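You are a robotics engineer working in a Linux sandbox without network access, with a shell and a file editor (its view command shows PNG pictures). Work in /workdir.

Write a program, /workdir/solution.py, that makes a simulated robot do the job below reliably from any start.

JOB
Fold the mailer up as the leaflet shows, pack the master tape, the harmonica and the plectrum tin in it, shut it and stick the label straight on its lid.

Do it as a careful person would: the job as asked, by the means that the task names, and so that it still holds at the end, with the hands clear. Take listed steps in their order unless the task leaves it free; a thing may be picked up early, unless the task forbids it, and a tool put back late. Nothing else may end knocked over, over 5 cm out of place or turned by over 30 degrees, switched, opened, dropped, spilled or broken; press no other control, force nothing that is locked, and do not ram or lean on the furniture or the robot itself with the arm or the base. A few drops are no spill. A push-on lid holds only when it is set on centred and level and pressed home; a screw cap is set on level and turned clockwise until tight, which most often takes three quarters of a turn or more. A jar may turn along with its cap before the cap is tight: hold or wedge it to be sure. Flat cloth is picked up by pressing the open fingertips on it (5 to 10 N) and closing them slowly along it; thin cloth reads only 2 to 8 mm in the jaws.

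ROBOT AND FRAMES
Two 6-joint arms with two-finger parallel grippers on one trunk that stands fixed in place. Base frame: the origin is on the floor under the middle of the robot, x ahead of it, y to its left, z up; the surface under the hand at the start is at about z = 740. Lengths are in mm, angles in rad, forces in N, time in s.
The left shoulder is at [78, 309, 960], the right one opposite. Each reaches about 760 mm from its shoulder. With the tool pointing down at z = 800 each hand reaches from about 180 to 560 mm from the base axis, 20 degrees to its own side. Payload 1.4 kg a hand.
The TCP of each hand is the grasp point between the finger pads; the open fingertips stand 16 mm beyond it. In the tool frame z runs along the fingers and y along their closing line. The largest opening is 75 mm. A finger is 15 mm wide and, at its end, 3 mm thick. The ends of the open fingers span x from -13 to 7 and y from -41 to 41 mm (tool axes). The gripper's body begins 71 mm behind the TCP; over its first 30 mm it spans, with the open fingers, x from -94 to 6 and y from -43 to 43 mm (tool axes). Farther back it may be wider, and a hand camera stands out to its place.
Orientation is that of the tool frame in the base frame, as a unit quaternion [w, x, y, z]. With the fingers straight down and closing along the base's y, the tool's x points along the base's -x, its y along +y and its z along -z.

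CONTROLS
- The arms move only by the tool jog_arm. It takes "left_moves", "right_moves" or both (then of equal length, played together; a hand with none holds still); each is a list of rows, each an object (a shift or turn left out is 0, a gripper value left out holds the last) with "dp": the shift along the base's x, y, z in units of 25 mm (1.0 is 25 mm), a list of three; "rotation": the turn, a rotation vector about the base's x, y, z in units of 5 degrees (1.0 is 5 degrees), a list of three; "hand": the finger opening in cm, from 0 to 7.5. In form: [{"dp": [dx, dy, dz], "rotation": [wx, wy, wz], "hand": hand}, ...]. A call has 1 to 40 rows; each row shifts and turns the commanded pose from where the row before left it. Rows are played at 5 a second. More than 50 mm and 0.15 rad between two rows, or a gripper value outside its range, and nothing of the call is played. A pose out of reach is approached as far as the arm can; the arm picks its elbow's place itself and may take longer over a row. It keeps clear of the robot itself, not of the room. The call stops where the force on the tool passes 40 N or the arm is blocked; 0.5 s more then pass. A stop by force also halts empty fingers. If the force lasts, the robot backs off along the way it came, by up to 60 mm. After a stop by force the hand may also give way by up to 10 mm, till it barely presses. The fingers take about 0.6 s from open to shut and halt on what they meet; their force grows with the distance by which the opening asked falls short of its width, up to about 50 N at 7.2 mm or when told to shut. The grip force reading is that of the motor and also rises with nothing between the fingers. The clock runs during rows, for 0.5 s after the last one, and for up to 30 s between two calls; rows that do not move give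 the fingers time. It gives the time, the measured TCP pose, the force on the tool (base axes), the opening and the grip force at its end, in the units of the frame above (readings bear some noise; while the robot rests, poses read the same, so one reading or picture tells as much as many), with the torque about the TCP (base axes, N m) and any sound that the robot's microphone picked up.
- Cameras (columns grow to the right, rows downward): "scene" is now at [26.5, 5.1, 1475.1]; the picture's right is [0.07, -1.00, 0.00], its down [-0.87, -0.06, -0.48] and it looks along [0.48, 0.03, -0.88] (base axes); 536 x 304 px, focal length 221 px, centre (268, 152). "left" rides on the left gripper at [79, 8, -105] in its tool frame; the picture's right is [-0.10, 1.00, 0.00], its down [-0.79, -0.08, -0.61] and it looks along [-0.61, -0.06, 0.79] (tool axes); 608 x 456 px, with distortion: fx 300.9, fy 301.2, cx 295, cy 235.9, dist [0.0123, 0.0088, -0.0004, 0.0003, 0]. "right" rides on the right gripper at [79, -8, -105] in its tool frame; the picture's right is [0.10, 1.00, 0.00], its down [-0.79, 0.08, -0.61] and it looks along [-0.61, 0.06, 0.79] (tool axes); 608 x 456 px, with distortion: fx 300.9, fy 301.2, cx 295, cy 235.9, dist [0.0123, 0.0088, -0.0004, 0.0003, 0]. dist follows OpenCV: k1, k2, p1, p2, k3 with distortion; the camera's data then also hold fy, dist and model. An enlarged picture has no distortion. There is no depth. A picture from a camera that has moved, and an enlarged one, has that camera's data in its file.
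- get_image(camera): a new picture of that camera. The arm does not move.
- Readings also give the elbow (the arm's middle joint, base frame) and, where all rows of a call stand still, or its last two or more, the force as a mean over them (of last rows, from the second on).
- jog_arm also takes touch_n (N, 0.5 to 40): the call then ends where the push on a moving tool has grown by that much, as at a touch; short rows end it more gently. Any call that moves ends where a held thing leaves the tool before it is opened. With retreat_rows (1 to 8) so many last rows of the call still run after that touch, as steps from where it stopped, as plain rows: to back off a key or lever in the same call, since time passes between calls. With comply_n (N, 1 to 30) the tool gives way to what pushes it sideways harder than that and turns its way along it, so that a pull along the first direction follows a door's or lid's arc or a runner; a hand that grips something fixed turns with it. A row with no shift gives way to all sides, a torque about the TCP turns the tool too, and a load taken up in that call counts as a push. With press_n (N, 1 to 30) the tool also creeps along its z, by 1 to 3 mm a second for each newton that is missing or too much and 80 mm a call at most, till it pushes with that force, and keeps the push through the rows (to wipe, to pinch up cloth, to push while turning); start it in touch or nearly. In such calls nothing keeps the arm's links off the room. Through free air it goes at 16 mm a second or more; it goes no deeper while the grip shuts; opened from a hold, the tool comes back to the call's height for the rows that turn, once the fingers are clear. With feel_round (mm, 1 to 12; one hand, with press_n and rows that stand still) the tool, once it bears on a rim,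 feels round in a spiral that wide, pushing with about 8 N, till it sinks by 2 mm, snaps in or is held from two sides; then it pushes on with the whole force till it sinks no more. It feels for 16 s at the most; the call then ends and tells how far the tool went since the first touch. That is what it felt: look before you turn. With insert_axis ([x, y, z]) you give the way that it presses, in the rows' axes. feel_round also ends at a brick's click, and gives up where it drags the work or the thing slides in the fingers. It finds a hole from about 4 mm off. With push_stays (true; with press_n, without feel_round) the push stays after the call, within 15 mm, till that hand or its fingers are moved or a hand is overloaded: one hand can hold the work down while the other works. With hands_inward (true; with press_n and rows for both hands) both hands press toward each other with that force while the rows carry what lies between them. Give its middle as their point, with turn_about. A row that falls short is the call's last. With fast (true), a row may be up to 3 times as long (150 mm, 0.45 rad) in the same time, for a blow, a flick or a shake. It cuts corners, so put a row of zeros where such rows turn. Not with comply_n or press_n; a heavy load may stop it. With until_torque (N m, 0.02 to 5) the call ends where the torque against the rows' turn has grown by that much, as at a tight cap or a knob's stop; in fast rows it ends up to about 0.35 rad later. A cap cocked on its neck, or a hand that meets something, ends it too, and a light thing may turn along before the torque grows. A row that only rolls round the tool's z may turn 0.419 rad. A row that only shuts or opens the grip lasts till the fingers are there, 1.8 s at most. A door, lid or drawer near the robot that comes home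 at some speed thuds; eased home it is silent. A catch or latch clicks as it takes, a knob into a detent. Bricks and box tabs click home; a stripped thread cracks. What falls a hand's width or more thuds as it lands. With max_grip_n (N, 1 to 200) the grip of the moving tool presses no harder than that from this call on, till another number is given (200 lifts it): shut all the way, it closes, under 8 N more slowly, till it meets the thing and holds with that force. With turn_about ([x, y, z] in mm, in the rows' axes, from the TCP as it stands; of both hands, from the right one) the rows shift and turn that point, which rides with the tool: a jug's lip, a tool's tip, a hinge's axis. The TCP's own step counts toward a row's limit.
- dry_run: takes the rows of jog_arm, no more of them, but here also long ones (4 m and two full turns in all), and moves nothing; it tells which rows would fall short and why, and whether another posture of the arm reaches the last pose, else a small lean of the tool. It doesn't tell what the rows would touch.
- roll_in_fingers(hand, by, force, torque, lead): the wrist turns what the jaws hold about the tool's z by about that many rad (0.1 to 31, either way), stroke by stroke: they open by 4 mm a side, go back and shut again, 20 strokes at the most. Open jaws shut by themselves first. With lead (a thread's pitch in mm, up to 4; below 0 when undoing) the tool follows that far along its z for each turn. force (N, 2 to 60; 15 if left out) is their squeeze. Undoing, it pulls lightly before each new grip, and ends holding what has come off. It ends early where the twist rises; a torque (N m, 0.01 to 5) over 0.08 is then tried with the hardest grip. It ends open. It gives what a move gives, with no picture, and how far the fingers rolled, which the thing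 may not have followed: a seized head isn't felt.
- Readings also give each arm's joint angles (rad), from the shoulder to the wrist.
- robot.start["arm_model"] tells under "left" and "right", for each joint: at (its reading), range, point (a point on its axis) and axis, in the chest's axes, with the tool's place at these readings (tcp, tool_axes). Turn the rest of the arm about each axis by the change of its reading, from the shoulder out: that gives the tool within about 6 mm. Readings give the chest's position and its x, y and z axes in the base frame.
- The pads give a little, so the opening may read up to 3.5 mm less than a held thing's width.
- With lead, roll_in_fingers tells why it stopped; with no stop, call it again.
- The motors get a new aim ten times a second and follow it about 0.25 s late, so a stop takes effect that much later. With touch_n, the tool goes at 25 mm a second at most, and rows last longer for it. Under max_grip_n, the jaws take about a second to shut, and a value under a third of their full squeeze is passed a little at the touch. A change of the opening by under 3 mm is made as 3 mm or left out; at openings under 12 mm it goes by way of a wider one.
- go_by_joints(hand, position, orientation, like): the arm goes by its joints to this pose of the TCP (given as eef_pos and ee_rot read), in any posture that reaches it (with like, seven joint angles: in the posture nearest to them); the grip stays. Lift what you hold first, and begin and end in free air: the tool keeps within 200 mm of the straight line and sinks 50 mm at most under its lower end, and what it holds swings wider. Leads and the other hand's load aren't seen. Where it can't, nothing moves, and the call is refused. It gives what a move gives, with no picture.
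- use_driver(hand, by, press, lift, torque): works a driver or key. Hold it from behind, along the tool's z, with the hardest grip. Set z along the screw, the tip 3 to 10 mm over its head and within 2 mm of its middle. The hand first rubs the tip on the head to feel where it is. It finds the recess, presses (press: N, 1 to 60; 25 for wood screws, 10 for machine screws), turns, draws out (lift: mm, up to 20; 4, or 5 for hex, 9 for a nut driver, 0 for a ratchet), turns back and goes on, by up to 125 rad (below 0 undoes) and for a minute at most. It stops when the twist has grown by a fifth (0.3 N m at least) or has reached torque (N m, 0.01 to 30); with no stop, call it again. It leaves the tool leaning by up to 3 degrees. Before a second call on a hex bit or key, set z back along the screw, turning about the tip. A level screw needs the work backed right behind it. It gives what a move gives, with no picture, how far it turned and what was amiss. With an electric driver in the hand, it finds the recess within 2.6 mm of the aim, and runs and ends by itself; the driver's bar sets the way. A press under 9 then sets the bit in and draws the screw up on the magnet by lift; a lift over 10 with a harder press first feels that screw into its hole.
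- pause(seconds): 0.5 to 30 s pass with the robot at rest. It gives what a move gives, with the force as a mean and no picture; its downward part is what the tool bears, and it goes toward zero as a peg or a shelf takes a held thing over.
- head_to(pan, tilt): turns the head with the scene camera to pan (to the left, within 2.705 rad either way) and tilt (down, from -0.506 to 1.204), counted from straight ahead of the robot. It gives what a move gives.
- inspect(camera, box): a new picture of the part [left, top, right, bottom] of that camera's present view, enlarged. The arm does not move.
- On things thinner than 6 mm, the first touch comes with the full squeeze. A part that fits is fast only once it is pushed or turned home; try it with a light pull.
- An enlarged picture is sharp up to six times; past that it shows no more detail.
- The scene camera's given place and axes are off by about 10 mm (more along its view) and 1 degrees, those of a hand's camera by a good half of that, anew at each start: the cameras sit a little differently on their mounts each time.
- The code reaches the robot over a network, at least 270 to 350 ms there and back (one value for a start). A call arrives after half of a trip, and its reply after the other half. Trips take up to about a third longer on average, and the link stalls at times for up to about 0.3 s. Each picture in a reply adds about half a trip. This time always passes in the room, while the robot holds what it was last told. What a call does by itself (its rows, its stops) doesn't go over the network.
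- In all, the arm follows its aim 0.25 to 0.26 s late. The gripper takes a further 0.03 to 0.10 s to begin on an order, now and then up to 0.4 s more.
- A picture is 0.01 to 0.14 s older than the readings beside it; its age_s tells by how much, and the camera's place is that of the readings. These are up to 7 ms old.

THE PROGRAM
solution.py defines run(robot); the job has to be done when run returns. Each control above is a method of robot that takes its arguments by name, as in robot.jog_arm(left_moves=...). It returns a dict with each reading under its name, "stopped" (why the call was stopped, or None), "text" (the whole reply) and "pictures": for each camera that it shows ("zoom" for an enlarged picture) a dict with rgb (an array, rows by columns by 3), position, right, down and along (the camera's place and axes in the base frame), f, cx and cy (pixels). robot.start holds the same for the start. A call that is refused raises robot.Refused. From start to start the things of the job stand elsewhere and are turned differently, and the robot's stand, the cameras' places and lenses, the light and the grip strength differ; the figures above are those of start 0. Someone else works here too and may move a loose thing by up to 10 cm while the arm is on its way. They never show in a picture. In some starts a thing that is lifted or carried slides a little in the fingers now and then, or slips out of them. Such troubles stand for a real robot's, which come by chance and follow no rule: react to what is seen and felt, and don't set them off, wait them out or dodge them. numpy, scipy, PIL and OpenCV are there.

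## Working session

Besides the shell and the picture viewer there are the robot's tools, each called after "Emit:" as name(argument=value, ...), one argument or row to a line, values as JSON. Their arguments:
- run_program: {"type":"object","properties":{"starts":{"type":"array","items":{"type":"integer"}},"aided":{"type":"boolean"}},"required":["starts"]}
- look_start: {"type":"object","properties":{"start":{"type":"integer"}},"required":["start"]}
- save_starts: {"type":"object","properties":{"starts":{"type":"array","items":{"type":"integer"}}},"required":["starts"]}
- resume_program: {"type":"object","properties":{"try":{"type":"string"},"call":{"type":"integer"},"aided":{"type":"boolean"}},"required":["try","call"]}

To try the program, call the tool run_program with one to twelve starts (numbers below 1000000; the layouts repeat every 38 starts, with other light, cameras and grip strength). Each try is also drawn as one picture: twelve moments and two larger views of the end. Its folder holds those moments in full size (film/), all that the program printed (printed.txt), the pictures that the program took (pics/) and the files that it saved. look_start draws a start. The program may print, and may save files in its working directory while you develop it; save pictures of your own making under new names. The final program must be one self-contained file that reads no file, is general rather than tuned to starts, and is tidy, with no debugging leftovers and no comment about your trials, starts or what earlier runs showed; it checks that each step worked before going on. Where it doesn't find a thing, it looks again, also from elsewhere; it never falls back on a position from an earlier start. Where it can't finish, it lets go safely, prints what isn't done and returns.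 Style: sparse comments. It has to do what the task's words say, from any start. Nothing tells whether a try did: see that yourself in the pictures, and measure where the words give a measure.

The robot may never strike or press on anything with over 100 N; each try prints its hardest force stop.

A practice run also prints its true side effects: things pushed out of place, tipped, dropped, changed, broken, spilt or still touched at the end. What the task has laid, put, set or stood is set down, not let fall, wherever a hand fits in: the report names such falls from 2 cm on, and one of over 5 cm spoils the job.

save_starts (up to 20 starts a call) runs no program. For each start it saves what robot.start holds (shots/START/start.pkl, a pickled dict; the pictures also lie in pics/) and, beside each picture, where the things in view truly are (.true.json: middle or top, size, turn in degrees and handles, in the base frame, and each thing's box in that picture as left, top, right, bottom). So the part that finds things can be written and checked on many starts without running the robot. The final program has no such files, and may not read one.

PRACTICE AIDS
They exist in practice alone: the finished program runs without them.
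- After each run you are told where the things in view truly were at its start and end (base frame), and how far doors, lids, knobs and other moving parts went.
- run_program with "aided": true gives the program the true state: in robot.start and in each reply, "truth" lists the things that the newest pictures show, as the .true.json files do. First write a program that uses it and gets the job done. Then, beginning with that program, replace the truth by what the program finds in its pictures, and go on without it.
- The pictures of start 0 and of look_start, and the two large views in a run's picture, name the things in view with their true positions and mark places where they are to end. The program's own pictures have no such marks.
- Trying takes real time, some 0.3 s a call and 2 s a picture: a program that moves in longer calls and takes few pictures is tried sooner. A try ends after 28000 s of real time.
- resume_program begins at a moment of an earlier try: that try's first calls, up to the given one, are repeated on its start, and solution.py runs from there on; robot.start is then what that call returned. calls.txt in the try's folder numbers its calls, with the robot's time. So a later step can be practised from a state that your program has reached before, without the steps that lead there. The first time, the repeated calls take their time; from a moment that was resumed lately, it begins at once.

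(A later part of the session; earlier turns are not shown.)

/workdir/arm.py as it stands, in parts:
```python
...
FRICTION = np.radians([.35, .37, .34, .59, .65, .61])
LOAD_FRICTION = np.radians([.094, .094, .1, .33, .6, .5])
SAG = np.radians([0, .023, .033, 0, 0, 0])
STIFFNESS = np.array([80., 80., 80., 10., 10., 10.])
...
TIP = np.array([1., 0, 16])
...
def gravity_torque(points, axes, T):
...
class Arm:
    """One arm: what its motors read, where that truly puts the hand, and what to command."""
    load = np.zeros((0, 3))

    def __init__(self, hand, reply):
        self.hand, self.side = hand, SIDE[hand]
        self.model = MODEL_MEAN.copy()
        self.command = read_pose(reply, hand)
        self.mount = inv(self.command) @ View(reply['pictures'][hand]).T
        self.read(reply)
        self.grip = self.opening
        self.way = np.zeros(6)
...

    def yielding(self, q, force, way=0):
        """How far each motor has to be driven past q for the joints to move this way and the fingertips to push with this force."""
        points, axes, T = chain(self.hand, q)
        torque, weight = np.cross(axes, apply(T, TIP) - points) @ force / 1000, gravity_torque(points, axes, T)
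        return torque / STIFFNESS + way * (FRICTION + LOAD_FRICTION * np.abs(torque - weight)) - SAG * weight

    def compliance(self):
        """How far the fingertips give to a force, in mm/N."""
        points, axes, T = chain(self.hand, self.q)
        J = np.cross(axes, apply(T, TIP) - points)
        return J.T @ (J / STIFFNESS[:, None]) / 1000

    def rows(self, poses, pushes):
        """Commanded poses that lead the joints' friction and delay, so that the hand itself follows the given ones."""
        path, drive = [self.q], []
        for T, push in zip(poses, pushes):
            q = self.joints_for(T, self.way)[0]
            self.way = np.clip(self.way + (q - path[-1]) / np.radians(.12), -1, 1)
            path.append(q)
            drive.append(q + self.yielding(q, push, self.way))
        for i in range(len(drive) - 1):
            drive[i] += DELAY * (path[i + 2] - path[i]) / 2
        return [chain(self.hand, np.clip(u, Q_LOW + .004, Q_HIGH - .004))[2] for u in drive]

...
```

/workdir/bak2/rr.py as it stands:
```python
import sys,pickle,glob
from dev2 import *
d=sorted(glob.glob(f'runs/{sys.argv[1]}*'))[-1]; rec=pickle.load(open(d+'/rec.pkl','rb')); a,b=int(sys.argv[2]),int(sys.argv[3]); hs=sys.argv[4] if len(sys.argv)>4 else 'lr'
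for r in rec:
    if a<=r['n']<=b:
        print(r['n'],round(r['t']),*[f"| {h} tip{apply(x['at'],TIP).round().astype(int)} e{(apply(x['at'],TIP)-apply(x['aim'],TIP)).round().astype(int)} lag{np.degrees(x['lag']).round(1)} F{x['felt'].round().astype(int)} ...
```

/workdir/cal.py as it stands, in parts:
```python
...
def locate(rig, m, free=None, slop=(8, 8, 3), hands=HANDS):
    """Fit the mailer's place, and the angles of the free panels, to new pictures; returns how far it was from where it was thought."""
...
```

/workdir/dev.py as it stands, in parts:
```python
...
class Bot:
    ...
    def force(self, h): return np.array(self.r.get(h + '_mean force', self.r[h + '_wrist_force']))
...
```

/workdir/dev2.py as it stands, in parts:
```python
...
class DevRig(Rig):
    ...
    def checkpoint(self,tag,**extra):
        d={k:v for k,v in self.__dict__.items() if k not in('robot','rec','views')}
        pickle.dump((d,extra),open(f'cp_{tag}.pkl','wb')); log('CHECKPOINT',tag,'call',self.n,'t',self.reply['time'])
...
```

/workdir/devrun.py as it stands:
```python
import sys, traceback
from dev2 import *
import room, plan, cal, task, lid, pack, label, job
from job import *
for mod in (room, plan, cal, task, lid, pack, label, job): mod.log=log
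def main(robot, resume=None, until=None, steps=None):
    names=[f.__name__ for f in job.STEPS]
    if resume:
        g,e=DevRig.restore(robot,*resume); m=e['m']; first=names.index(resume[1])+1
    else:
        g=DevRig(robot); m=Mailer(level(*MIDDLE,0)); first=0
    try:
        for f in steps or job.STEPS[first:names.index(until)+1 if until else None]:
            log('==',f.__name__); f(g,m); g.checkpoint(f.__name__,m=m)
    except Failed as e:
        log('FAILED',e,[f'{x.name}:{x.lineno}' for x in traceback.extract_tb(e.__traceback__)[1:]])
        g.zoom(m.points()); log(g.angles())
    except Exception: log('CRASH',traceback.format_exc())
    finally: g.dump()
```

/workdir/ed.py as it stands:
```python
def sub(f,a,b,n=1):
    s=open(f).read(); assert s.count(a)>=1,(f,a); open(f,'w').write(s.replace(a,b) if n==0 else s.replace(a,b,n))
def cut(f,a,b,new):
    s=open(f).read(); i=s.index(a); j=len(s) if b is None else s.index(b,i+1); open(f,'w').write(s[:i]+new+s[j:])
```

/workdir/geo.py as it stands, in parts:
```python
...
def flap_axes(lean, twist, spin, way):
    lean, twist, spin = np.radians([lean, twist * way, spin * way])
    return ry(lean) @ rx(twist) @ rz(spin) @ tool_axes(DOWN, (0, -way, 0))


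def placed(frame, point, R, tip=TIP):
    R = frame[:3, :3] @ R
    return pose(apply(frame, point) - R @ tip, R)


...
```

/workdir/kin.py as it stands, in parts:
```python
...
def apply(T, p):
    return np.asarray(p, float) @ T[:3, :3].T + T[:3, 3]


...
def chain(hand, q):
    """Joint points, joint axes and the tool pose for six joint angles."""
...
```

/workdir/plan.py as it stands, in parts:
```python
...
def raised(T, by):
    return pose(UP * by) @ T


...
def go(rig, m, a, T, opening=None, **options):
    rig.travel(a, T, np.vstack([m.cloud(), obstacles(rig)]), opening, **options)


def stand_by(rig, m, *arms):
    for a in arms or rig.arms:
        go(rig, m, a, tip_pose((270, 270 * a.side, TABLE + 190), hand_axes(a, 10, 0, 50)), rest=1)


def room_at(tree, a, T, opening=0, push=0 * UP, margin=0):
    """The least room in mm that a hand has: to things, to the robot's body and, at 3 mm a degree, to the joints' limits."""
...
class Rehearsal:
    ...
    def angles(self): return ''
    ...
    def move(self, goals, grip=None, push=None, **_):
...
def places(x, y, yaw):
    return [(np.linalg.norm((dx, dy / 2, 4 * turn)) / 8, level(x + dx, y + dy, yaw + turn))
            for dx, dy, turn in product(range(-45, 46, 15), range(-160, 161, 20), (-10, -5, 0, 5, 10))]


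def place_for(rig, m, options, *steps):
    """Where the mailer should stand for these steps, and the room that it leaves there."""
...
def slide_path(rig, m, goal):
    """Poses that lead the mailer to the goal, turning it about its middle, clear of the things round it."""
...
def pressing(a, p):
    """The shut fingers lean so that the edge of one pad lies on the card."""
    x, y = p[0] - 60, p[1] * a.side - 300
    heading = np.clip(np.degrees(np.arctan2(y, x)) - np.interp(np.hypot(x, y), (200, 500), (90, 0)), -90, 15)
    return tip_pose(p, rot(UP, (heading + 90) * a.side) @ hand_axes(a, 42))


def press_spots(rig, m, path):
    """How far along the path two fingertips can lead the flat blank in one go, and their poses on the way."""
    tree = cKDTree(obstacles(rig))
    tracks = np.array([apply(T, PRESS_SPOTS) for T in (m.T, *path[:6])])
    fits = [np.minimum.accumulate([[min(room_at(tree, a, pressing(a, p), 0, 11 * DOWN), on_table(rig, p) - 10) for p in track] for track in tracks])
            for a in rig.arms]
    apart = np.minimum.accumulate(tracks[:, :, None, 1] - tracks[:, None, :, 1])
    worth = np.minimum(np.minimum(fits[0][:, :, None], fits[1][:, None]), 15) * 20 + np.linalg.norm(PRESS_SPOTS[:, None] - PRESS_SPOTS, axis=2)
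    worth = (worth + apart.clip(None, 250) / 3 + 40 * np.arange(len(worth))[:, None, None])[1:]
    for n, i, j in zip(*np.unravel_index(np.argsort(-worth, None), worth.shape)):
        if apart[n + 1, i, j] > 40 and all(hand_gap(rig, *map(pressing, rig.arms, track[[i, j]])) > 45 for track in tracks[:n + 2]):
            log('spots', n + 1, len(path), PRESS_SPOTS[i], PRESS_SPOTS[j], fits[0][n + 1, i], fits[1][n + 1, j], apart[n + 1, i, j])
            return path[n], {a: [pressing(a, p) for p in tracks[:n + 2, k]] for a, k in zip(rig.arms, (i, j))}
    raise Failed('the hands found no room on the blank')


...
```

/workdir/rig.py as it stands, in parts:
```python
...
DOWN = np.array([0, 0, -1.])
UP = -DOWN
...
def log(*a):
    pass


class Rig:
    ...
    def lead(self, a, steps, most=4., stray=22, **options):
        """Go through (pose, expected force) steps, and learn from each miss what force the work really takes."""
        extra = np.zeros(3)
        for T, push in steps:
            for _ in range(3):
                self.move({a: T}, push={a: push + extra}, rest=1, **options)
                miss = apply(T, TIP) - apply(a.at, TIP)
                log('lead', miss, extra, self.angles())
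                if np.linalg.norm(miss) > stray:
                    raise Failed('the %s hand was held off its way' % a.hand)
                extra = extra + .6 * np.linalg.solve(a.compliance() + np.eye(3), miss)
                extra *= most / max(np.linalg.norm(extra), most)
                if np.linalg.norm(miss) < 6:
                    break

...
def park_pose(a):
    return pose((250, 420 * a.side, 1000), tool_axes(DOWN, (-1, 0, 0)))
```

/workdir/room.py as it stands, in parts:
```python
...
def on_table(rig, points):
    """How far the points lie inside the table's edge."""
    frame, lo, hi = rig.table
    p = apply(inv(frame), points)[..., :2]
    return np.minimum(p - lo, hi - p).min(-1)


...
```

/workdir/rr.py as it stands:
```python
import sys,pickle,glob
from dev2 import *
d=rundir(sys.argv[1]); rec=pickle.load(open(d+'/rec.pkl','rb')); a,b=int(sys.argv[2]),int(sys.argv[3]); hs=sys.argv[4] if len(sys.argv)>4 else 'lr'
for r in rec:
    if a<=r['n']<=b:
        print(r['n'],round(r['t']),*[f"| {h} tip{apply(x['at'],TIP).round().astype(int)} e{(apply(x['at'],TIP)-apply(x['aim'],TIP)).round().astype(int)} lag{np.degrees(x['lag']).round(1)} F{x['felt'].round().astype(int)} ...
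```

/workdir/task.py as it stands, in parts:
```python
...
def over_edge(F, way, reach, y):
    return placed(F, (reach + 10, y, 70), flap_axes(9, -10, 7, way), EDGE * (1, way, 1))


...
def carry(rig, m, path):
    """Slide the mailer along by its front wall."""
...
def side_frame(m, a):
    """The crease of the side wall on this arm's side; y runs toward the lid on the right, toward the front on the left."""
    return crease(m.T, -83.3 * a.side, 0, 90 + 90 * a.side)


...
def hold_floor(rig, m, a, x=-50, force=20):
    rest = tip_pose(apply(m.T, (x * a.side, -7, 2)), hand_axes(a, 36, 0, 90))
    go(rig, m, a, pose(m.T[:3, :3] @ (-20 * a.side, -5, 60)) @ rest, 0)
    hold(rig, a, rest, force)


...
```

```bash
cd /workdir; ls runs | tail -10; grep -v ^travel runs/067_start5/log.txt | grep -v ^sight | cut -c1-260 | sed -n '1,200p' | tail -75
```

```text
065_start0
066_start0
067_start0
067_start12
067_start2
067_start20
067_start21
067_start26
067_start5
067_start9
locate [466.9  56. ] 128.0 {} moved [-0.8 -1.7  0.1] sd [1.  1.  0.1] 623 636
   truth [465.0, 75.0, 742.0] 128.0 bearL=0.2 tuck=0.3
locate [413.9  75.3] 169.7 {} moved [-9.  -5.3 -2. ] sd [1.3 1.1 0.1] 884 899
   truth [413.0, 95.0, 742.0] 170.0 bearR=0.4 wingR=0.3 tuck=0.3
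spots 3 3 [ 85 -85   2] [-30 255   2] 19.5 99.0 341.96
locate [415.6  75.5] 169.76 {} moved [-1.6 -0.5  0.1] sd [1.1 1.  0.1] 737 745
   truth [413.0, 95.0, 742.0] 170.0 wingR=0.3 tuck=0.3
locate [398.5  70.9] 178.62 {} moved [-5.5 -0.  -0.4] sd [1.3 1.1 0.2] 889 906
   truth [398.0, 91.0, 742.0] 179.0 fearL=0.2 bearR=0.4 wingR=0.3
under -4.47 -23.22 bearL=0.2 fearL=0.2 lid=0.3 bearR=0.3 wingR=0.3
under -4.49 -22.96 bearL=0.2 fearL=0.2 lid=0.2 bearR=0.3 wingR=0.3
under -4.36 -22.85 bearL=0.2 fearL=0.2 bearR=0.3 wingR=0.3 tuck=0.8
under -4.45 -22.88 bearL=0.2 fearL=0.2 bearR=0.3 wingR=0.3 tuck=0.7
under -4.07 3.15 back=2.0 bearL=0.2 fearL=0.2 lid=3.6 bearR=0.3 wingR=0.3 tuck=0.3
sweep (63, 200, 5, 72, 15, 1) back=55.3 bearL=0.2 fearL=0.2 lid=11.8 bearR=0.3 wingR=0.3 tuck=4.0
sweep (141, 60, 5, 42, 15, 10) back=139.7 bearL=-9.5 lid=-7.3 bearR=-9.5 wingR=0.3
sweep (40, 140, 5, 55, 15, 0) back=80.6 bearL=-0.8 fearL=0.2 lid=0.2 bearR=-0.8 wingR=0.3 tuck=-1.2
locate [397.9  71.5] 178.69 {'back': 83, 'lid': -2} moved [ 0.7 -0.5  0.1] sd [1.4 1.3 0.2 1.  1.5] 671 706
   truth [398.0, 91.0, 741.0] 179.0 fearL=0.2 lid=0.2 bearR=-0.8 wingR=0.3 tuck=-1.2
CHECKPOINT back_wall call 149 t 340.6
== front_wall
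place 595 [408.  31.] 179.0 room 25
place 1 [397.9  71.5] 178.69 room 7.75
locate [398.5  70.8] 178.82 {} moved [-0.7  0.6  0.1] sd [1.3 1.2 0.2] 389 448
   truth [398.0, 91.0, 741.0] 179.0 back=80.6 bearL=-0.8 lid=0.2 bearR=-0.8 wingR=0.3
locate [413.4  30.8] 178.56 {} moved [-5.4  0.1 -0.4] sd [1.6 1.4 0.2] 556 692
   truth [414.0, 50.0, 741.0] 179.0 back=77.5 lid=0.2 bearR=-0.8 wingR=0.3 tuck=-1.2
rocked back=65.6 fearL=0.2 wingR=0.3 tuck=-1.2
held back=65.2 front=17.7 fearL=0.2 bearR=-0.8 wingR=0.3 outerR=0.9
  TIGHT 174 hands 24 joint margins [33.8 66.8]
sweep (141, 56, -22, 55, 0, 10) back=65.2 front=140.8 bearL=-0.8 fearL=-11.9 bearR=-0.8 fearR=-11.9
sweep (60, 130, -22, 25, 0, 0) back=65.2 front=83.9 bearL=-0.8 fearL=-0.6 bearR=-0.8 fearR=-0.6 wingR=0.3
locate [413.4  27.9] 177.76 {'back': 79, 'lid': -3, 'front': 86} moved [-0.1  2.9 -0.8] sd [1.7 1.5 0.2 2.6 3.8 0.8] 476 644
   truth [415.0, 47.0, 741.0] 178.0 front=83.9 bearR=-0.8 fearR=-0.6 wingR=0.3 tuck=-1.2
CHECKPOINT front_wall call 182 t 432.7
== right_wall
place 595 [430.  37.] -91.0 room 25
pinch 2.5 back=65.2 front=86.7 fearL=-0.6 bearR=-0.8 fearR=-0.6 wingR=0.3
locate [427.7  37.6] -91.39 {'back': 70, 'lid': -2, 'front': 85} moved [-0.6 -2.3 -0.4] sd [1.3 1.3 0.2 1.  1.6 5. ] 711 735
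   truth [427.0, 57.0, 741.0] -91.0 front=83.9 bearL=-0.8 fearL=-0.6 fearR=-0.6
ear back=67.7 front=70.3 bearL=-0.8 fearL=-0.6 bearR=-0.8 fearR=160.6
ear back=67.7 front=70.3 bearL=-0.8 fearL=-0.6 bearR=-0.8 fearR=93.0
ear back=55.0 front=70.3 bearL=-0.8 fearL=-0.6 bearR=139.8 fearR=93.0 wingR=0.3
ear back=58.9 front=70.3 bearL=-0.8 fearL=-0.6 bearR=80.3 fearR=93.0
straight back=91.6 front=70.3 bearL=-0.8 fearL=-0.6 bearR=80.3 wingR=0.3
straight back=80.7 front=70.3 bearL=-0.8 fearL=-0.6 lid=-1.4 bearR=80.2 wingR=0.3
  TIGHT 211 hands 26 joint margins [54.6 59.7]
sweep (94, 55, 58, 26, 15, 2.5) back=80.5 front=92.4 bearL=-0.7 fearL=-0.6 lid=-1.4 bearR=80.2 fearR=93.0
sweep (65, 90, 58, 30, 15, 0) back=80.5 front=84.1 bearL=-0.7 fearL=-0.6 lid=-1.4 bearR=80.2 fearR=93.0
under -2.49 -23.44 back=80.4 front=84.1 bearL=-0.7 fearL=-0.6 fearR=93.0 innerR=0.4 topR=0.3
under -3.14 -22.52 back=80.4 front=84.1 bearL=-0.7 fearL=-0.6 fearR=93.0 innerR=1.1 topR=1.0
under -3.27 1.21 back=80.3 front=84.1 bearL=-0.7 fearL=-0.6 innerR=9.3 outerR=0.6 topR=9.5
sweep (90, 121, -14, 54, 25, 1) back=78.2 front=84.1 bearL=-0.7 fearL=-0.6 fearR=93.0 innerR=6.8 outerR=84.0 topR=7.5
squeezed 8.2 back=80.0 front=84.0 bearL=-0.7 fearL=-0.6 bearR=90.0 fearR=89.9 innerR=120.1 outerR=90.3 topR=59.5
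latch 9.0 0 back=81.1 front=83.9 bearL=-0.7 fearL=-0.6 bearR=90.0 fearR=89.9 innerR=117.7 outerR=90.3 topR=62.0
CHECKPOINT right_wall call 239 t 603.8
== left_wall
place 595 [403. -53.] -92.0 room 24.55
locate [403.2 -52.7] -92.03 {} moved [-0.3  0.2 -0. ] sd [1.8 1.8 0.2] 191 316
   truth [404.0, -34.0, 742.0] -91.0 back=81.7 front=83.9 bearL=-0.7 lid=-1.2 bearR=89.8 fearR=89.8 innerR=117.5 wingR=0.2 outerR=90.3 topR=62.3
ear back=81.7 front=83.9 fearL=167.2 bearR=89.8 fearR=89.8 innerR=117.4 outerR=90.3 topR=62.3
ear back=81.7 front=83.9 fearL=96.5 bearR=89.8 fearR=89.8 innerR=117.4 outerR=90.3 topR=62.3
ear back=81.7 front=83.8 bearL=158.6 fearL=96.5 bearR=89.8 fearR=89.8 innerR=117.4 outerR=90.3 topR=62.4
ear back=81.7 front=83.8 bearL=91.3 fearL=96.5 bearR=89.8 fearR=89.8 innerR=117.4 outerR=90.3 topR=62.4
under -1.85 3.22 back=81.7 front=83.8 innerL=6.6 topL=6.8 bearR=89.8 fearR=89.8 innerR=117.3 wingR=0.2 outerR=90.3 topR=62.5
sweep (90, 121, 14, 54, 25, 1) back=81.7 front=83.8 fearL=96.5 innerL=6.3 topL=7.0 bearR=89.8 fearR=89.8 innerR=117.3 wingR=0.2 outerR=90.3 topR=62.5
STOPPED 259 stopped in row 23 (left hand): the held thing left the tool; the commanded pose is now the measured one
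squeezed 8.5 bearL=89.8 fearL=89.8 innerL=112.2 outerL=90.2 topL=67.8 bearR=89.8 fearR=89.8 innerR=117.3 outerR=90.2 topR=62.5
latch 9.2 0 bearL=89.6 fearL=89.6 innerL=109.2 outerL=90.1 topL=70.8 bearR=89.8 fearR=89.8 innerR=117.3 outerR=90.2 topR=62.5
locate [403.5 -53.7] -92.08 {'lid': -3} moved [ 1.   0.4 -0. ] sd [4.1 6.8 2.5 5.6] 5 733
locate [ 256.  -203.7] -112.31 {'lid': -6} moved [-0.2  3.  -0.3] sd [1.9 2.  0.9 0.8] 36 712
STOPPED 286 stopped in row 9 (right hand): the held thing left the tool; the commanded pose is now the measured one
locate [ 251.8 -202.8] -153.45 {'lid': -2} moved [ 1.2 -0.6 -1.4] sd [3.9 4.2 1.4 1.3] 13 619
FAILED the mailer could not be made out ['left_wall:100', 'locate:137']
back=82.2 front=83.8 bearL=87.6 fearL=89.3 innerL=65.7 outerL=39.2 lid=-1.5 fearR=89.5 innerR=103.2 wingR=-0.8 outerR=87.9 topR=41.7
```

```bash
cd /workdir; grep -v ^travel runs/067_start2/log.txt | grep -v ^sight | cut -c1-260 | awk '/== right_wall/,/== pack_things/'
```

```text
== right_wall
place 595 [430.  57.] -96.0 room 24.89
pinch 2.4 back=65.8 front=86.5 fearL=-0.5 lid=-0.2 bearR=-0.9 fearR=-0.5
locate [429.5  58.9] -96.6 {'back': 69, 'lid': -2, 'front': 85} moved [-1.8 -0.7 -0.6] sd [1.3 1.3 0.2 1.1 1.7 4.8] 706 752
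   truth [432.0, 61.0, 741.0] -97.0 front=84.6 fearL=-0.5 fearR=-0.5
ear back=66.9 front=74.1 bearL=-0.8 fearL=-0.5 bearR=-0.8 fearR=163.3
ear back=66.9 front=74.1 bearL=-0.8 fearL=-0.5 bearR=-0.8 fearR=94.2
ear back=55.0 front=74.1 bearL=-0.8 fearL=-0.4 bearR=151.5 fearR=94.2
ear back=59.6 front=74.1 bearL=-0.8 fearL=-0.4 bearR=87.3 fearR=94.2
straight back=92.4 front=74.1 bearL=-0.8 fearL=-0.4 bearR=87.3
straight back=81.8 front=74.1 bearL=-0.8 fearL=-0.4 lid=-0.4 bearR=87.3
  TIGHT 163 hands 29 joint margins [48.3 64.4]
sweep (94, 55, 58, 26, 15, 2.5) back=81.6 front=92.4 bearL=-0.8 fearL=-0.4 wingL=0.3 lid=-0.4 bearR=87.3 fearR=94.2
sweep (65, 90, 58, 30, 15, 0) back=81.6 front=84.8 bearL=-0.8 fearL=-0.4 wingL=0.3 lid=-0.4 bearR=87.3 fearR=94.2
under -2.23 2.75 back=81.6 front=84.8 bearL=-0.8 fearL=-0.4 innerR=6.0 topR=5.9
sweep (90, 121, -14, 54, 25, 1) back=81.5 front=84.8 bearL=-0.8 fearL=-0.4 fearR=94.2 innerR=6.5 outerR=85.9 topR=7.2
squeezed 8.8 back=82.5 front=84.6 bearL=-0.8 fearL=-0.4 bearR=89.7 fearR=89.7 innerR=110.6 outerR=90.1 topR=69.4
latch 9.4 0 back=82.6 front=84.5 bearL=-0.8 fearL=-0.4 bearR=89.5 fearR=89.5 innerR=104.5 outerR=89.9 topR=75.7
CHECKPOINT right_wall call 181 t 474.7
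== left_wall
place 595 [418. -33.] -92.0 room 25
locate [420.8 -29.1] -93.07 {} moved [-4.   2.7 -1.1] sd [1.8 1.9 0.3] 190 313
   truth [424.0, -27.0, 743.0] -93.0 back=83.1 front=84.5 lid=-0.4 bearR=89.5 fearR=89.5 innerR=101.9 outerR=89.9 topR=78.5
ear back=83.2 front=84.4 fearL=164.1 outerL=0.2 bearR=89.5 fearR=89.5 innerR=101.5 outerR=89.9 topR=78.8
ear back=83.2 front=84.4 fearL=94.7 outerL=0.2 bearR=89.5 fearR=89.5 innerR=101.4 outerR=89.9 topR=78.9
ear back=83.2 front=84.4 bearL=164.1 fearL=94.7 outerL=0.2 bearR=89.5 fearR=89.5 innerR=100.9 outerR=89.9 topR=79.5
ear back=83.2 front=84.4 bearL=94.6 fearL=94.7 outerL=0.2 bearR=89.5 fearR=89.5 innerR=100.8 outerR=89.9 topR=79.5
under -2.34 -2.45 back=83.2 front=84.3 innerL=9.5 outerL=1.6 topL=9.6 bearR=89.5 fearR=89.5 innerR=100.5 outerR=89.7 topR=79.9
  TEXT 200 heard: click, click
sweep (90, 121, 14, 54, 25, 1) back=85.9 front=84.3 fearL=94.7 innerL=6.1 wingL=0.3 topL=6.8 bearR=89.6 fearR=89.6 innerR=100.3 outerR=90.0 topR=80.0
squeezed 19.6 bearL=89.4 fearL=89.4 innerL=72.9 outerL=89.2 topL=91.5 bearR=89.5 fearR=89.5 innerR=100.2 outerR=89.8 topR=80.1
  TEXT 207 heard: click, click
latch 9.4 2 bearL=89.5 fearL=89.5 innerL=94.9 outerL=89.6 topL=85.5 bearR=89.5 fearR=89.5 innerR=100.0 outerR=89.7 topR=80.3
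locate [420.9 -30.5] -93.49 {'lid': 1} moved [ 1.4  0.1 -0.4] sd [1.4 1.5 0.3 0.3] 527 609
   truth [424.0, -28.0, 741.0] -94.0 fearL=89.5 wingL=0.3 topL=85.2 bearR=89.5 fearR=89.5 innerR=99.8 outerR=89.7 topR=79.5
CHECKPOINT left_wall call 219 t 574.8
== pack_things
```

```bash
cd /workdir; python3 rr.py 067_start5 226 268 r | cut -c1-150; echo; python3 rr.py 067_start2 174 209 lr | cut -c1-230 | sed -n '1,10p;26,40p'
```

```text
226 566 | r tip[ 412 -191  740] e[-3  3  1] lag[ 2.1  1.3 -1.7 -2.5 -6.7  2.2] F[-3 -9  1] p[ 0  6 -1]
227 570 | r tip[ 414 -187  758] e[-3 -1  3] lag[ 0.9  1.5  0.3 -3.8 -7.   2.3] F[-2 -6  2] p[0 6 0]
228 572 | r tip[ 414 -184  769] e[-2 -2  2] lag[ 0.5  1.7  0.2 -2.1 -4.9  1.7] F[-1 -5  2] p[0 5 0]
229 576 | r tip[411 -47 866] e[-1  0  4] lag[ 0.7 -0.6 -1.3  0.6  0.7  0.8] F[ 0 -2 -1] p[0 1 0]
230 582 | r tip[413 -39 773] e[ 1  2 10] lag[ 0.3  2.3 -0.4 -0.7  0.7 -0.8] F[-4 -3  5] p[0 0 0]
231 584 | r tip[413 -40 773] e[ 1  0 10] lag[ 0.3  2.3 -0.4 -0.9  0.3 -0.6] F[-3 -3  5] p[0 0 0]
232 587 | r tip[414 -40 774] e[ 2  0 11] lag[ 0.4  2.3 -0.2 -0.9  0.4 -0.7] F[0 0 1] p[0 0 0]
233 589 | r tip[442 -34 769] e[-4  8  2] lag[ 0.  -1.1  0.5 -0.6  2.2 -0.8] F[ 1  3 -1] p[0 0 0]
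234 591 | r tip[443 -42 768] e[-3  1  2] lag[ 0.1 -1.1  0.4 -1.   0.6 -0.4] F[1 2 0] p[0 0 0]
235 593 | r tip[443 -41 768] e[-3  1  2] lag[ 0.1 -1.1  0.4 -1.1  0.5 -0.6] F[2 2 0] p[0 0 0]
236 596 | r tip[439 -42 752] e[-6  0  2] lag[-0.5  6.   3.3  6.3 -4.6 -0.5] F[ 0 -1 19] p[  0   0 -15]
237 597 | r tip[441 -43 754] e[-5  0  1] lag[-0.7  2.7  2.   5.4 -1.5 -0.3] F[ 0  1 10] p[  0   0 -10]
238 600 | r tip[440 -43 754] e[-5  0  1] lag[-0.7  2.7  2.1  5.2 -1.7 -0.5] F[0 2 7] p[  0   0 -10]
239 604 | r tip[440 -43 754] e[-5  0  1] lag[-0.6  2.7  2.1  5.2 -1.4 -0.4] F[-1  2  7] p[  0   0 -10]
240 612 | r tip[443 -42 757] e[-3  1  2] lag[-0.6 -0.8 -1.   0.2  1.  -0.4] F[ 0  1 -1] p[0 0 0]
241 615 | r tip[ 419 -132  756] e[-1  2  2] lag[-0.7 -1.   0.4 -0.8 -0.9 -0.7] F[2 2 0] p[0 0 0]
242 616 | r tip[ 417 -132  752] e[-3  2  0] lag[-0.5  4.   2.1  6.1 -2.8 -0.4] F[ 1  0 15] p[  0   0 -12]
244 621 | r tip[ 417 -132  752] e[-3  2  0] lag[-0.5  4.   2.1  6.1 -2.8 -0.4] F[-3 -1 13] p[  0   0 -12]
245 623 | r tip[ 417 -132  752] e[-3  2  0] lag[-0.5  4.   2.1  6.1 -2.8 -0.3] F[-2  0 16] p[  0   0 -12]
246 631 | r tip[ 417 -132  752] e[-3  2  0] lag[-0.5  4.   2.1  6.2 -2.7 -0.1] F[-2  0 15] p[  0   0 -12]
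247 634 | r tip[ 417 -132  752] e[-3  2  0] lag[-0.5  4.   2.1  6.1 -2.7 -0.1] F[-1 -1 15] p[  0   0 -12]
248 637 | r tip[ 417 -132  752] e[-3  2  0] lag[-0.5  4.   2.1  6.2 -2.6  0. ] F[-3  0 14] p[  0   0 -12]
249 638 | r tip[ 417 -132  752] e[-3  2  0] lag[-0.4  4.   2.1  6.2 -2.6  0. ] F[-1  1 15] p[  0   0 -12]
250 646 | r tip[ 417 -132  752] e[-3  2  0] lag[-0.4  4.   2.1  6.1 -2.7 -0.1] F[-1  0 14] p[  0   0 -12]
251 649 | r tip[ 417 -132  752] e[-3  2  0] lag[-0.4  4.   2.1  6.1 -2.7 -0.1] F[-2 -2 15] p[  0   0 -12]
252 653 | r tip[ 417 -132  752] e[-3  2  0] lag[-0.4  4.   2.2  6.1 -2.7 -0.1] F[-1  0 15] p[  0   0 -12]
253 655 | r tip[ 417 -132  752] e[-3  2  0] lag[-0.4  4.   2.2  6.1 -2.7 -0.1] F[-2  0 14] p[  0   0 -12]
254 656 | r tip[ 417 -132  752] e[-3  2  0] lag[-0.4  4.   2.2  6.1 -2.7 -0.1] F[-1  0 15] p[  0   0 -12]
255 658 | r tip[ 417 -132  752] e[-3  1  0] lag[-0.4  4.   2.1  6.2 -2.6  0.1] F[-1 -2 14] p[  0   0 -12]
256 662 | r tip[ 417 -133  752] e[-3  0 -1] lag[-0.4  4.   2.1  6.1 -2.8 -0.1] F[-2 -1 15] p[  0   0 -12]
257 663 | r tip[ 417 -133  752] e[-3  0 -1] lag[-0.4  4.   2.1  6.1 -2.8 -0.1] F[-2 -1 16] p[  0   0 -12]
258 667 | r tip[ 417 -133  752] e[-3  0  0] lag[-0.3  4.   2.2  5.9 -2.8 -0.1] F[-2  0 14] p[  0   0 -12]
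260 676 | r tip[ 418 -134  753] e[-2  0  0] lag[-0.3  4.   2.2  5.9 -2.8 -0. ] F[-1 -1 16] p[  0   0 -12]
261 678 | r tip[ 418 -134  752] e[-2  0  0] lag[-0.3  4.   2.2  6.  -2.8 -0. ] F[-1  0 17] p[  0   0 -12]
262 680 | r tip[ 418 -134  752] e[-2  0  0] lag[-0.3  4.   2.2  6.  -2.8 -0. ] F[-2  0 17] p[  0   0 -12]
263 682 | r tip[ 418 -134  752] e[-2  0  0] lag[-0.3  4.   2.2  6.  -2.8 -0. ] F[-2  0 17] p[  0   0 -12]
264 684 | r tip[ 418 -134  752] e[-2  0  0] lag[-0.3  4.   2.2  6.  -2.8 -0. ] F[-2  0 18] p[  0   0 -12]
265 685 | r tip[ 418 -134  752] e[-2  0  0] lag[-0.3  4.   2.3  6.  -2.8 -0.1] F[-2  0 18] p[  0   0 -12]
266 688 | r tip[ 418 -134  752] e[-2  0  0] lag[-0.3  3.9  2.3  6.  -2.8 -0.1] F[ 0  0 16] p[  0   0 -12]
267 690 | r tip[ 418 -134  752] e[-2  0  0] lag[-0.3  3.9  2.3  6.  -2.8 -0.1] F[-3  0 20] p[  0   0 -12]
268 691 | r tip[ 418 -134  752] e[-2  0  0] lag[-0.3  3.9  2.3  6.  -2.8 -0.1] F[-5 -2 20] p[  0   0 -12]

174 458 | l tip[431 109 743] e[2 0 1] lag[ 0.3  6.   3.   2.5  7.4 -0.4] F[-1  1 22] p[  0   0 -20] | r tip[409 -20 770] e[ 2 -2  7] lag[ 0.5  2.1 -1.   0.1  0.1 -0.4] F[0 0 0] p[0 0 0]
175 460 | l tip[431 109 743] e[2 0 1] lag[ 0.3  6.   3.   2.5  7.4 -0.4] F[-2  1 22] p[  0   0 -20] | r tip[434 -14 765] e[-6  8 -1] lag[-0.1 -1.8  1.1 -1.4  2.2 -0.9] F[ 2  3 -1] p[0 0 0]
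176 462 | l tip[431 110 743] e[2 0 1] lag[ 0.3  6.   3.   2.5  7.4 -0.4] F[-2  1 22] p[  0   0 -20] | r tip[434 -21 765] e[-6  2 -2] lag[-0.2 -1.7  0.6 -1.5  0.5 -0.8] F[1 1 0] p[0 0 0]
177 464 | l tip[431 109 743] e[2 0 1] lag[ 0.3  6.   3.   2.5  7.4 -0.4] F[-2  1 23] p[  0   0 -20] | r tip[434 -21 765] e[-6  2 -2] lag[-0.2 -1.7  0.6 -1.5  0.5 -0.8] F[1 1 0] p[0 0 0]
178 466 | l tip[431 109 743] e[3 0 1] lag[ 0.3  6.1  2.9  2.7  7.4 -0.5] F[-1  1 21] p[  0   0 -20] | r tip[433 -22 754] e[-7  1  4] lag[-0.6  6.4  2.8  5.6 -5.1 -0.5] F[-2  0 20] p[  0   0 -15]
179 468 | l tip[431 109 743] e[3 0 1] lag[ 0.3  6.1  2.9  2.7  7.4 -0.5] F[-2  1 23] p[  0   0 -20] | r tip[435 -22 756] e[-5  1  3] lag[-0.7  3.1  0.7  4.8 -1.9 -0.5] F[-3 -1 11] p[  0   0 -10]
180 471 | l tip[427 131 804] e[1 1 2] lag[-0.2 -1.2 -1.   0.5 -0.7 -0.2] F[-1  0 -1] p[0 0 0] | r tip[435 -22 756] e[-5  1  3] lag[-0.7  3.1  0.7  4.7 -1.8 -0.4] F[-2 -1  9] p[  0   0 -10]
181 475 | l tip[268 270 931] e[-2  0  1] lag[-0.5 -0.8  0.7  0.2  0.5  0.7] F[ 2 -1  1] p[0 0 0] | r tip[435 -22 756] e[-5  1  3] lag[-0.7  3.1  0.8  4.5 -1.9 -0.6] F[-3  0  8] p[  0   0 -10]
182 481 | l tip[268 271 931] e[-2  1  1] lag[-0.4 -0.8  0.7  0.2  0.4  0.7] F[ 2 -1  0] p[0 0 0] | r tip[437 -25 757] e[-3 -3  2] lag[-0.3  0.8 -1.4 -0.4  1.  -0.2] F[-2 -2  0] p[0 0 0]
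183 484 | l tip[268 271 931] e[-2  1  1] lag[-0.4 -0.8  0.7  0.1  0.4  0.5] F[2 0 1] p[0 0 0] | r tip[ 436 -110  758] e[1 4 3] lag[-0.6 -1.   0.8 -0.8 -0.5 -0.9] F[2 2 1] p[0 0 0]
200 536 | l tip[409  55 863] e[-2 -2  0] lag[ 0.5 -1.3 -0.2 -0.4  0.8  0.6] F[ 1  0 -2] p[ 0 -1  0] | r tip[ 435 -113  755] e[0 1 2] lag[-0.2  4.5  2.5  6.6 -1.  -0.3] F[-1  0 19] p[  0   0 -12]
201 542 | l tip[414  42 773] e[ 3 -8 10] lag[ 0.3  2.1 -0.3  0.5  1.8 -1.2] F[-3  4  6] p[0 0 0] | r tip[ 435 -113  755] e[0 0 2] lag[-0.2  4.5  2.6  6.5 -1.1 -0.3] F[-1 -1 20] p[  0   0 -12]
202 544 | l tip[415  43 773] e[ 4 -8 10] lag[ 0.4  2.2 -0.3  0.6  1.9 -1.2] F[-2  4  6] p[0 0 0] | r tip[ 435 -113  755] e[0 0 2] lag[-0.2  4.5  2.6  6.5 -1.1 -0.2] F[-1  0 19] p[  0   0 -12]
203 546 | l tip[413  42 768] e[ 2 -9  5] lag[ 0.1  1.4 -0.3  0.9  1.5 -0.8] F[-2  1  2] p[0 0 0] | r tip[ 435 -113  755] e[0 0 2] lag[-0.2  4.5  2.6  6.5 -1.1 -0.3] F[-1  1 20] p[  0   0 -12]
204 548 | l tip[442  40 767] e[ -3 -10   1] lag[ 0.1 -1.4  0.8 -0.6  2.8 -0.8] F[ 1 -2 -1] p[0 0 0] | r tip[ 435 -113  755] e[0 0 2] lag[-0.2  4.5  2.6  6.5 -1.1 -0.2] F[-1  0 19] p[  0   0 -12]
205 550 | l tip[444  46 771] e[-1 -4  4] lag[ 0.  -0.9  0.6 -0.9  0.5 -0.8] F[ 1 -2 -1] p[0 0 0] | r tip[ 435 -113  755] e[0 0 2] lag[-0.1  4.5  2.5  6.4 -1.2 -0.8] F[-1  1 20] p[  0   0 -12]
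206 552 | l tip[444  46 771] e[-1 -4  4] lag[ 0.  -0.9  0.5 -0.8  0.6 -0.8] F[ 1 -2 -1] p[0 0 0] | r tip[ 435 -113  755] e[0 0 2] lag[-0.2  4.5  2.5  6.5 -1.3 -0.8] F[ 0  1 18] p[  0   0 -12]
207 554 | l tip[443  47 754] e[-2 -3  4] lag[-0.4  5.9  3.1  7.2 -2.9 -0. ] F[-1 -1 21] p[  0   0 -15] | r tip[ 435 -113  755] e[0 0 2] lag[-0.2  4.4  2.8  6.2 -1.4 -0.8] F[ 1  1 18] p[  0   0 -12]
208 556 | l tip[445  45 756] e[ 0 -4  3] lag[-0.6  2.4  1.6  6.4 -1.   0.5] F[-1 -1 11] p[  0   0 -10] | r tip[ 435 -113  755] e[0 0 2] lag[-0.2  4.4  2.7  6.4 -1.2 -0.7] F[ 0  1 21] p[  0   0 -12]
209 558 | l tip[445  45 757] e[ 0 -4 -2] lag[-0.7 -2.  -1.1  2.1  1.   0.3] F[ 2 -3 -5] p[0 0 0] | r tip[ 435 -113  755] e[0 0 2] lag[-0.2  4.4  2.7  6.3 -1.3 -0.6] F[-2  1 19] p[  0   0 -12]
```

```bash
cd /workdir; python3 - <<'E'
from ed import *
sub('arm.py',"""    load = np.zeros((0, 3))
""","""    load, contact = np.zeros((0, 3)), TIP
""")
cut('arm.py',"    def yielding(self","    def rows(self",'''    def yielding(self, q, force, way=0):
        """How far each motor has to be driven past q for the joints to move this way and the hand to push with this force."""
        points, axes, T = chain(self.hand, q)
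        torque, weight = np.cross(axes, apply(T, self.contact) - points) @ force / 1000, gravity_torque(points, axes, T)
        torque *= STRAIN / max(STRAIN, np.linalg.norm(self.compliance(q, 0 * TIP, self.contact) @ force))
        return torque / STIFFNESS + way * (FRICTION + LOAD_FRICTION * np.abs(torque - weight)) - SAG * weight

    def compliance(self, q, point=TIP, contact=TIP):
        """How far a point of the hand gives to a force on the contact, in mm/N."""
        points, axes, T = chain(self.hand, q)
        moved, pushed = (np.cross(axes, apply(T, p) - points) for p in (point, contact))
        return moved.T @ (pushed / STIFFNESS[:, None]) / 1000

''')
sub('arm.py',"DELAY =","STRAIN = 74\nDELAY =")
sub('rig.py',"a.compliance() +","a.compliance(a.q) +")
sub('plan.py',"""    fits = [np.minimum.accumulate([[min(room_at(tree, a, pressing(a, p), 0, 11 * DOWN), on_table(rig, p) - 10) for p in track] for track in tracks])
            for a in rig.arms]
""","""
    def room(a, p):
        T = pressing(a, p)
        strain = np.linalg.norm(a.compliance(ik(a.hand, T)[0], 0 * TIP) @ (11 * DOWN))
        return min(room_at(tree, a, T, 0, 11 * DOWN), on_table(rig, p) - 10, 15 - (strain - STRAIN) / 4)
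    fits = [np.minimum.accumulate([[room(a, p) for p in track] for track in tracks]) for a in rig.arms]
""")
E
cat > x1.py <<'E'
from devrun import *
BASE=[(7,0,-10,7),(11,0,8,7),(15,0,25,2),(18,10,25,2),(20,19,25,2)]
TW=[(2.5,0,2,7),(6,0,16,7),(10,0,30,5),(13,10,30,2),(17,19,28,2)]
MIX=[(5,0,0,7),(10,0,14,7),(14,0,28,4),(17,10,28,2),(20,19,25,2)]
def attempt(rig,a,F,way,reach,name,steps,lean=9,squeeze=6.5,speed=6,spin=6,opening=0,down=1,start=(-10,7)):
    tip=np.array([-7,2.8*way if not opening else -way*opening/2,13]); push=-squeeze*F[:3,0]
    def at(x,z,lean,twist=start[0],spin=start[1]): return placed(F,(x,0,z),flap_axes(lean,twist,spin,way),tip)
    def radius(): return np.hypot(*apply(inv(F)@a.at,tip)[::2])
    rig.move({a:at(reach+10,16,lean)},speed=20,grip={a:opening})
    rig.move({a:[at(reach+8,z,lean) for z in (8,-.5)]},speed=5)
    rig.move({a:at(reach,-.5,lean)},push={a:push+DOWN*down},rest=1)
    r=radius(); z0=apply(inv(F)@a.at,tip)[2]
    rig.move({a:[at(np.sqrt(r*r-z*z),z,lean+l*(28-lean)/19,t,s) for z,l,t,s in steps]},push={a:push},speed=speed,spin=spin)
    ok=radius()>r-9
    log('TRY',a.hand[0],name,'OK' if ok else 'no',r-reach,z0,radius()-r,rig.angles())
    rig.move({a:[at(reach+4,12,20,20) if ok else raised(a.aim,6),at(reach+15,16 if ok else 35,lean)]},push={a:0*UP},speed=15)
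def trials(rig,m,a):
    F,way=side_frame(m,a),-a.side
    go(rig,m,a,over_edge(F,way,145.4,0),0)
    for rep in range(2):
        for name,steps,k in [('base9',BASE,{}),('base5',BASE,dict(lean=5)),('base14',BASE,dict(lean=14)),('tw9',TW,{}),('tw4',TW,dict(lean=4)),('mix9',MIX,{}),('mix4',MIX,dict(lean=4)),
            ('fast',BASE,dict(speed=12,spin=8)),('sq4',BASE,dict(squeeze=4)),('sq9',BASE,dict(squeeze=9)),('down3',BASE,dict(down=3)),
            ('pad',BASE,dict(opening=60,lean=6)),('padmix',MIX,dict(opening=60,lean=6)),('padtw',TW,dict(opening=60,lean=6))]:
            attempt(rig,a,F,way,145.4,name,steps,**k)
def exp(rig,m):
    L,R=rig.arms
    go(rig, m, rig.left, park_pose(rig.left))
    carry(rig, m, slide_path(rig, m, place_for(rig, m, places(430, -3, -91), right_work)[0]))
    stand_by(rig, m)
    locate(rig, m, dict(back=5, lid=5, front=5), (12, 12, 6))
    hold_floor(rig,m,L); rig.checkpoint('held',m=m)
    trials(rig,m,R)
E
cat > solution.py <<'E'
import sys; sys.path.insert(0,'/workdir')
from x1 import *
def run(robot): main(robot, resume=('067_start5','front_wall'), steps=[exp])
E
```

```text
(no output)
```

Emit:
resume_program(
  try="067_start5",
  call=182,
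  aided=true,
)

```text
start 5: the program ran to its end; ended at 798 s after 158 calls; force stops 0; side effects: post box is still touched; picture: runs/068_start5/film.png
truly, at the start (base frame, mm): mailer middle [508.0, -2.0, 741.0], turned 41.0 degrees; master tape middle [489.0, -476.0, 752.0], turned -19.0 degrees; mailer inside top [506.0, 1.0, 743.0], turned 41.0 degrees; harmonica middle [525.0, -387.0, 753.0], turned -26.0 degrees; plectrum tin middle [558.0, -307.0, 752.0], turned -16.0 degrees; label middle [523.0, 390.0, 815.0], turned -116.0 degrees; mailer left lid wing middle [315.0, 72.0, 741.0], turned to 0.0 degrees (shut 90.0, open 0.0); mailer left back ear middle [369.0, -2.0, 741.0], turned to 0.0 degrees (shut 90.0, open 0.0); mailer lid middle [389.0, 136.0, 741.0], turned to -0.0 degrees (shut 90.0, open 0.0); mailer tuck flap middle [332.0, 202.0, 741.0], turned to -0.0 degrees (shut 90.0, open 0.0); mailer back wall middle [448.0, 68.0, 741.0], turned to -0.0 degrees (shut 90.0, open 0.0); mailer left wall top middle [389.0, -105.0, 741.0], turned to 0.0 degrees (shut 90.0, open 0.0); mailer left outer wall middle [418.0, -80.0, 741.0], turned to -0.0 degrees (shut 90.0, open 0.0); mailer left inner wall middle [360.0, -130.0, 741.0], turned to 0.0 degrees (shut 90.0, open 0.0); mailer right lid wing middle [464.0, 200.0, 741.0], turned to 0.0 degrees (shut 90.0, open 0.0); mailer right back ear middle [529.0, 135.0, 741.0], turned to 0.0 degrees (shut 90.0, open 0.0)
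truly, at the end (base frame, mm): mailer middle [429.0, 60.0, 741.0], turned -90.0 degrees; master tape middle [489.0, -476.0, 752.0], turned -19.0 degrees; mailer inside top [433.0, 60.0, 743.0], turned -90.0 degrees; harmonica middle [525.0, -387.0, 753.0], turned -26.0 degrees; plectrum tin middle [558.0, -307.0, 752.0], turned -16.0 degrees; label middle [523.0, 390.0, 815.0], turned -116.0 degrees; mailer right inner wall middle [431.0, -136.0, 743.0], turned to 0.8 degrees (shut 90.0, open 0.0); mailer left outer wall middle [428.0, 179.0, 742.0], turned to 0.1 degrees (shut 90.0, open 0.0); mailer left front ear middle [368.0, 165.0, 775.0], turned to -0.5 degrees (shut 90.0, open 0.0); mailer right wall top middle [431.0, -98.0, 742.0], turned to 0.7 degrees (shut 90.0, open 0.0); mailer front wall middle [369.0, 60.0, 776.0], turned to 83.5 degrees (shut 90.0, open 0.0); mailer left back ear middle [498.0, 166.0, 773.0], turned to -0.6 degrees (shut 90.0, open 0.0); mailer back wall middle [500.0, 61.0, 774.0], turned to 67.5 degrees (shut 90.0, open 0.0); mailer left wall top middle [428.0, 218.0, 742.0], turned to -0.1 degrees (shut 90.0, open 0.0); mailer right outer wall middle [430.0, -59.0, 742.0], turned to 0.0 degrees (shut 90.0, open 0.0); mailer right front ear middle [370.0, -46.0, 775.0], turned to -0.5 degrees (shut 90.0, open 0.0)
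truly, parts that move: mailer left lid wing turns from 90 (shut) to 0 (open) degrees: 0 at the start, 0 to 0.2 on the way, 0 at the end; mailer left back ear turns from 90 (shut) to 0 (open) degrees: 0 at the start, -9.5 to 0.2 on the way, -0.6 at the end; mailer lid turns from 90 (shut) to 0 (open) degrees: -0 at the start, -7.3 to 11.8 on the way, -0.2 at the end; mailer tuck flap turns from 90 (shut) to 0 (open) degrees: -0 at the start, -1.2 to 4 on the way, -1.2 at the end; mailer back wall turns from 90 (shut) to 0 (open) degrees: -0 at the start, -0 to 139.7 on the way, 67.5 at the end; mailer left wall top turns from 90 (shut) to 0 (open) degrees: 0 at the start, -0.1 to 0 on the way, -0.1 at the end; mailer left outer wall turns from 90 (shut) to 0 (open) degrees: -0 at the start, -0.1 to 0.1 on the way, 0.1 at the end; mailer left inner wall turns from 90 (shut) to 0 (open) degrees: 0 at the start, 0 to 0.2 on the way, -0 at the end
```

```bash
cd /workdir; grep -E 'TRY|FAIL|CRASH|CHECK|STOP' runs/068_start5/log.txt | sed -E 's/ (back|front|fear.|bear.|lid|tuck|wing.)=[-0-9.]+//g' | cut -c1-200
```

```text
CHECKPOINT held call 199 t 475.8
TRY r base9 no -3.47 -0.71 -23.11 innerR=0.6 topR=0.4
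TRY r base5 OK -3.66 -1.26 1.93 innerR=8.7 outerR=0.5 topR=8.8
TRY r base14 OK -3.28 -0.63 1.02 innerR=8.4 outerR=1.3 topR=8.6
TRY r tw9 OK -3.88 -1.22 2.4 innerR=5.8 outerR=2.1 topR=6.0
TRY r tw4 OK -4.4 -1.08 2.41 innerR=7.0 outerR=1.3 topR=7.2
TRY r mix9 OK -4.15 -1.25 1.1 innerR=9.1 outerR=1.2 topR=9.3
TRY r mix4 no -5.03 -0.24 -22.78 innerR=0.7 topR=0.5
TRY r fast no -4.63 -0.55 -23.16 innerR=0.6 topR=0.4
TRY r sq4 OK -3.66 -1.16 2.4 innerR=7.0 outerR=2.3 topR=7.3
TRY r sq9 OK -5.68 -0.93 0.5 innerR=11.5 topR=10.9
TRY r down3 no -4.09 -1.45 -21.21 innerR=0.7 outerR=0.3 topR=0.7
TRY r pad OK -3.59 -0.34 4.08 innerR=6.4 outerR=0.7 topR=6.6
TRY r padmix OK -4.1 -1.17 -0.07 innerR=9.0 outerR=2.0 topR=9.2
TRY r padtw OK -3.9 -0.99 4.37 innerR=4.2 outerR=1.9 topR=4.4
TRY r base9 OK -4.47 -1.28 4.29 innerR=6.9 topR=6.8
TRY r base5 no -6.59 0.5 -21.92 innerR=0.4 topR=0.2
TRY r base14 no -6.24 0.16 -20.72
TRY r tw9 no -6.58 0.08 -22.26 innerR=-0.2
TRY r tw4 no -34.46 5.22 -20.89
TRY r mix9 no -30.57 6.35 -21.08
TRY r mix4 no -6.49 0.52 -19.89
TRY r fast no -30.47 6.42 -19.28
TRY r sq4 no -5.3 0.12 -12.12
TRY r sq9 no -47.64 8.37 -22.58
TRY r down3 no -4.96 -1.45 -20.12 innerR=0.2 outerR=0.5 topR=0.4
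TRY r pad no -4.26 -0.74 -22.64 innerR=0.4 outerR=0.5 topR=0.5
TRY r padmix OK -4.31 -1.4 -0.73 innerR=9.4 outerR=2.3 topR=9.9
TRY r padtw OK -4.48 0.4 3.71 innerR=5.0 outerR=2.2 topR=5.2
CHECKPOINT exp call 340 t 797.6
```

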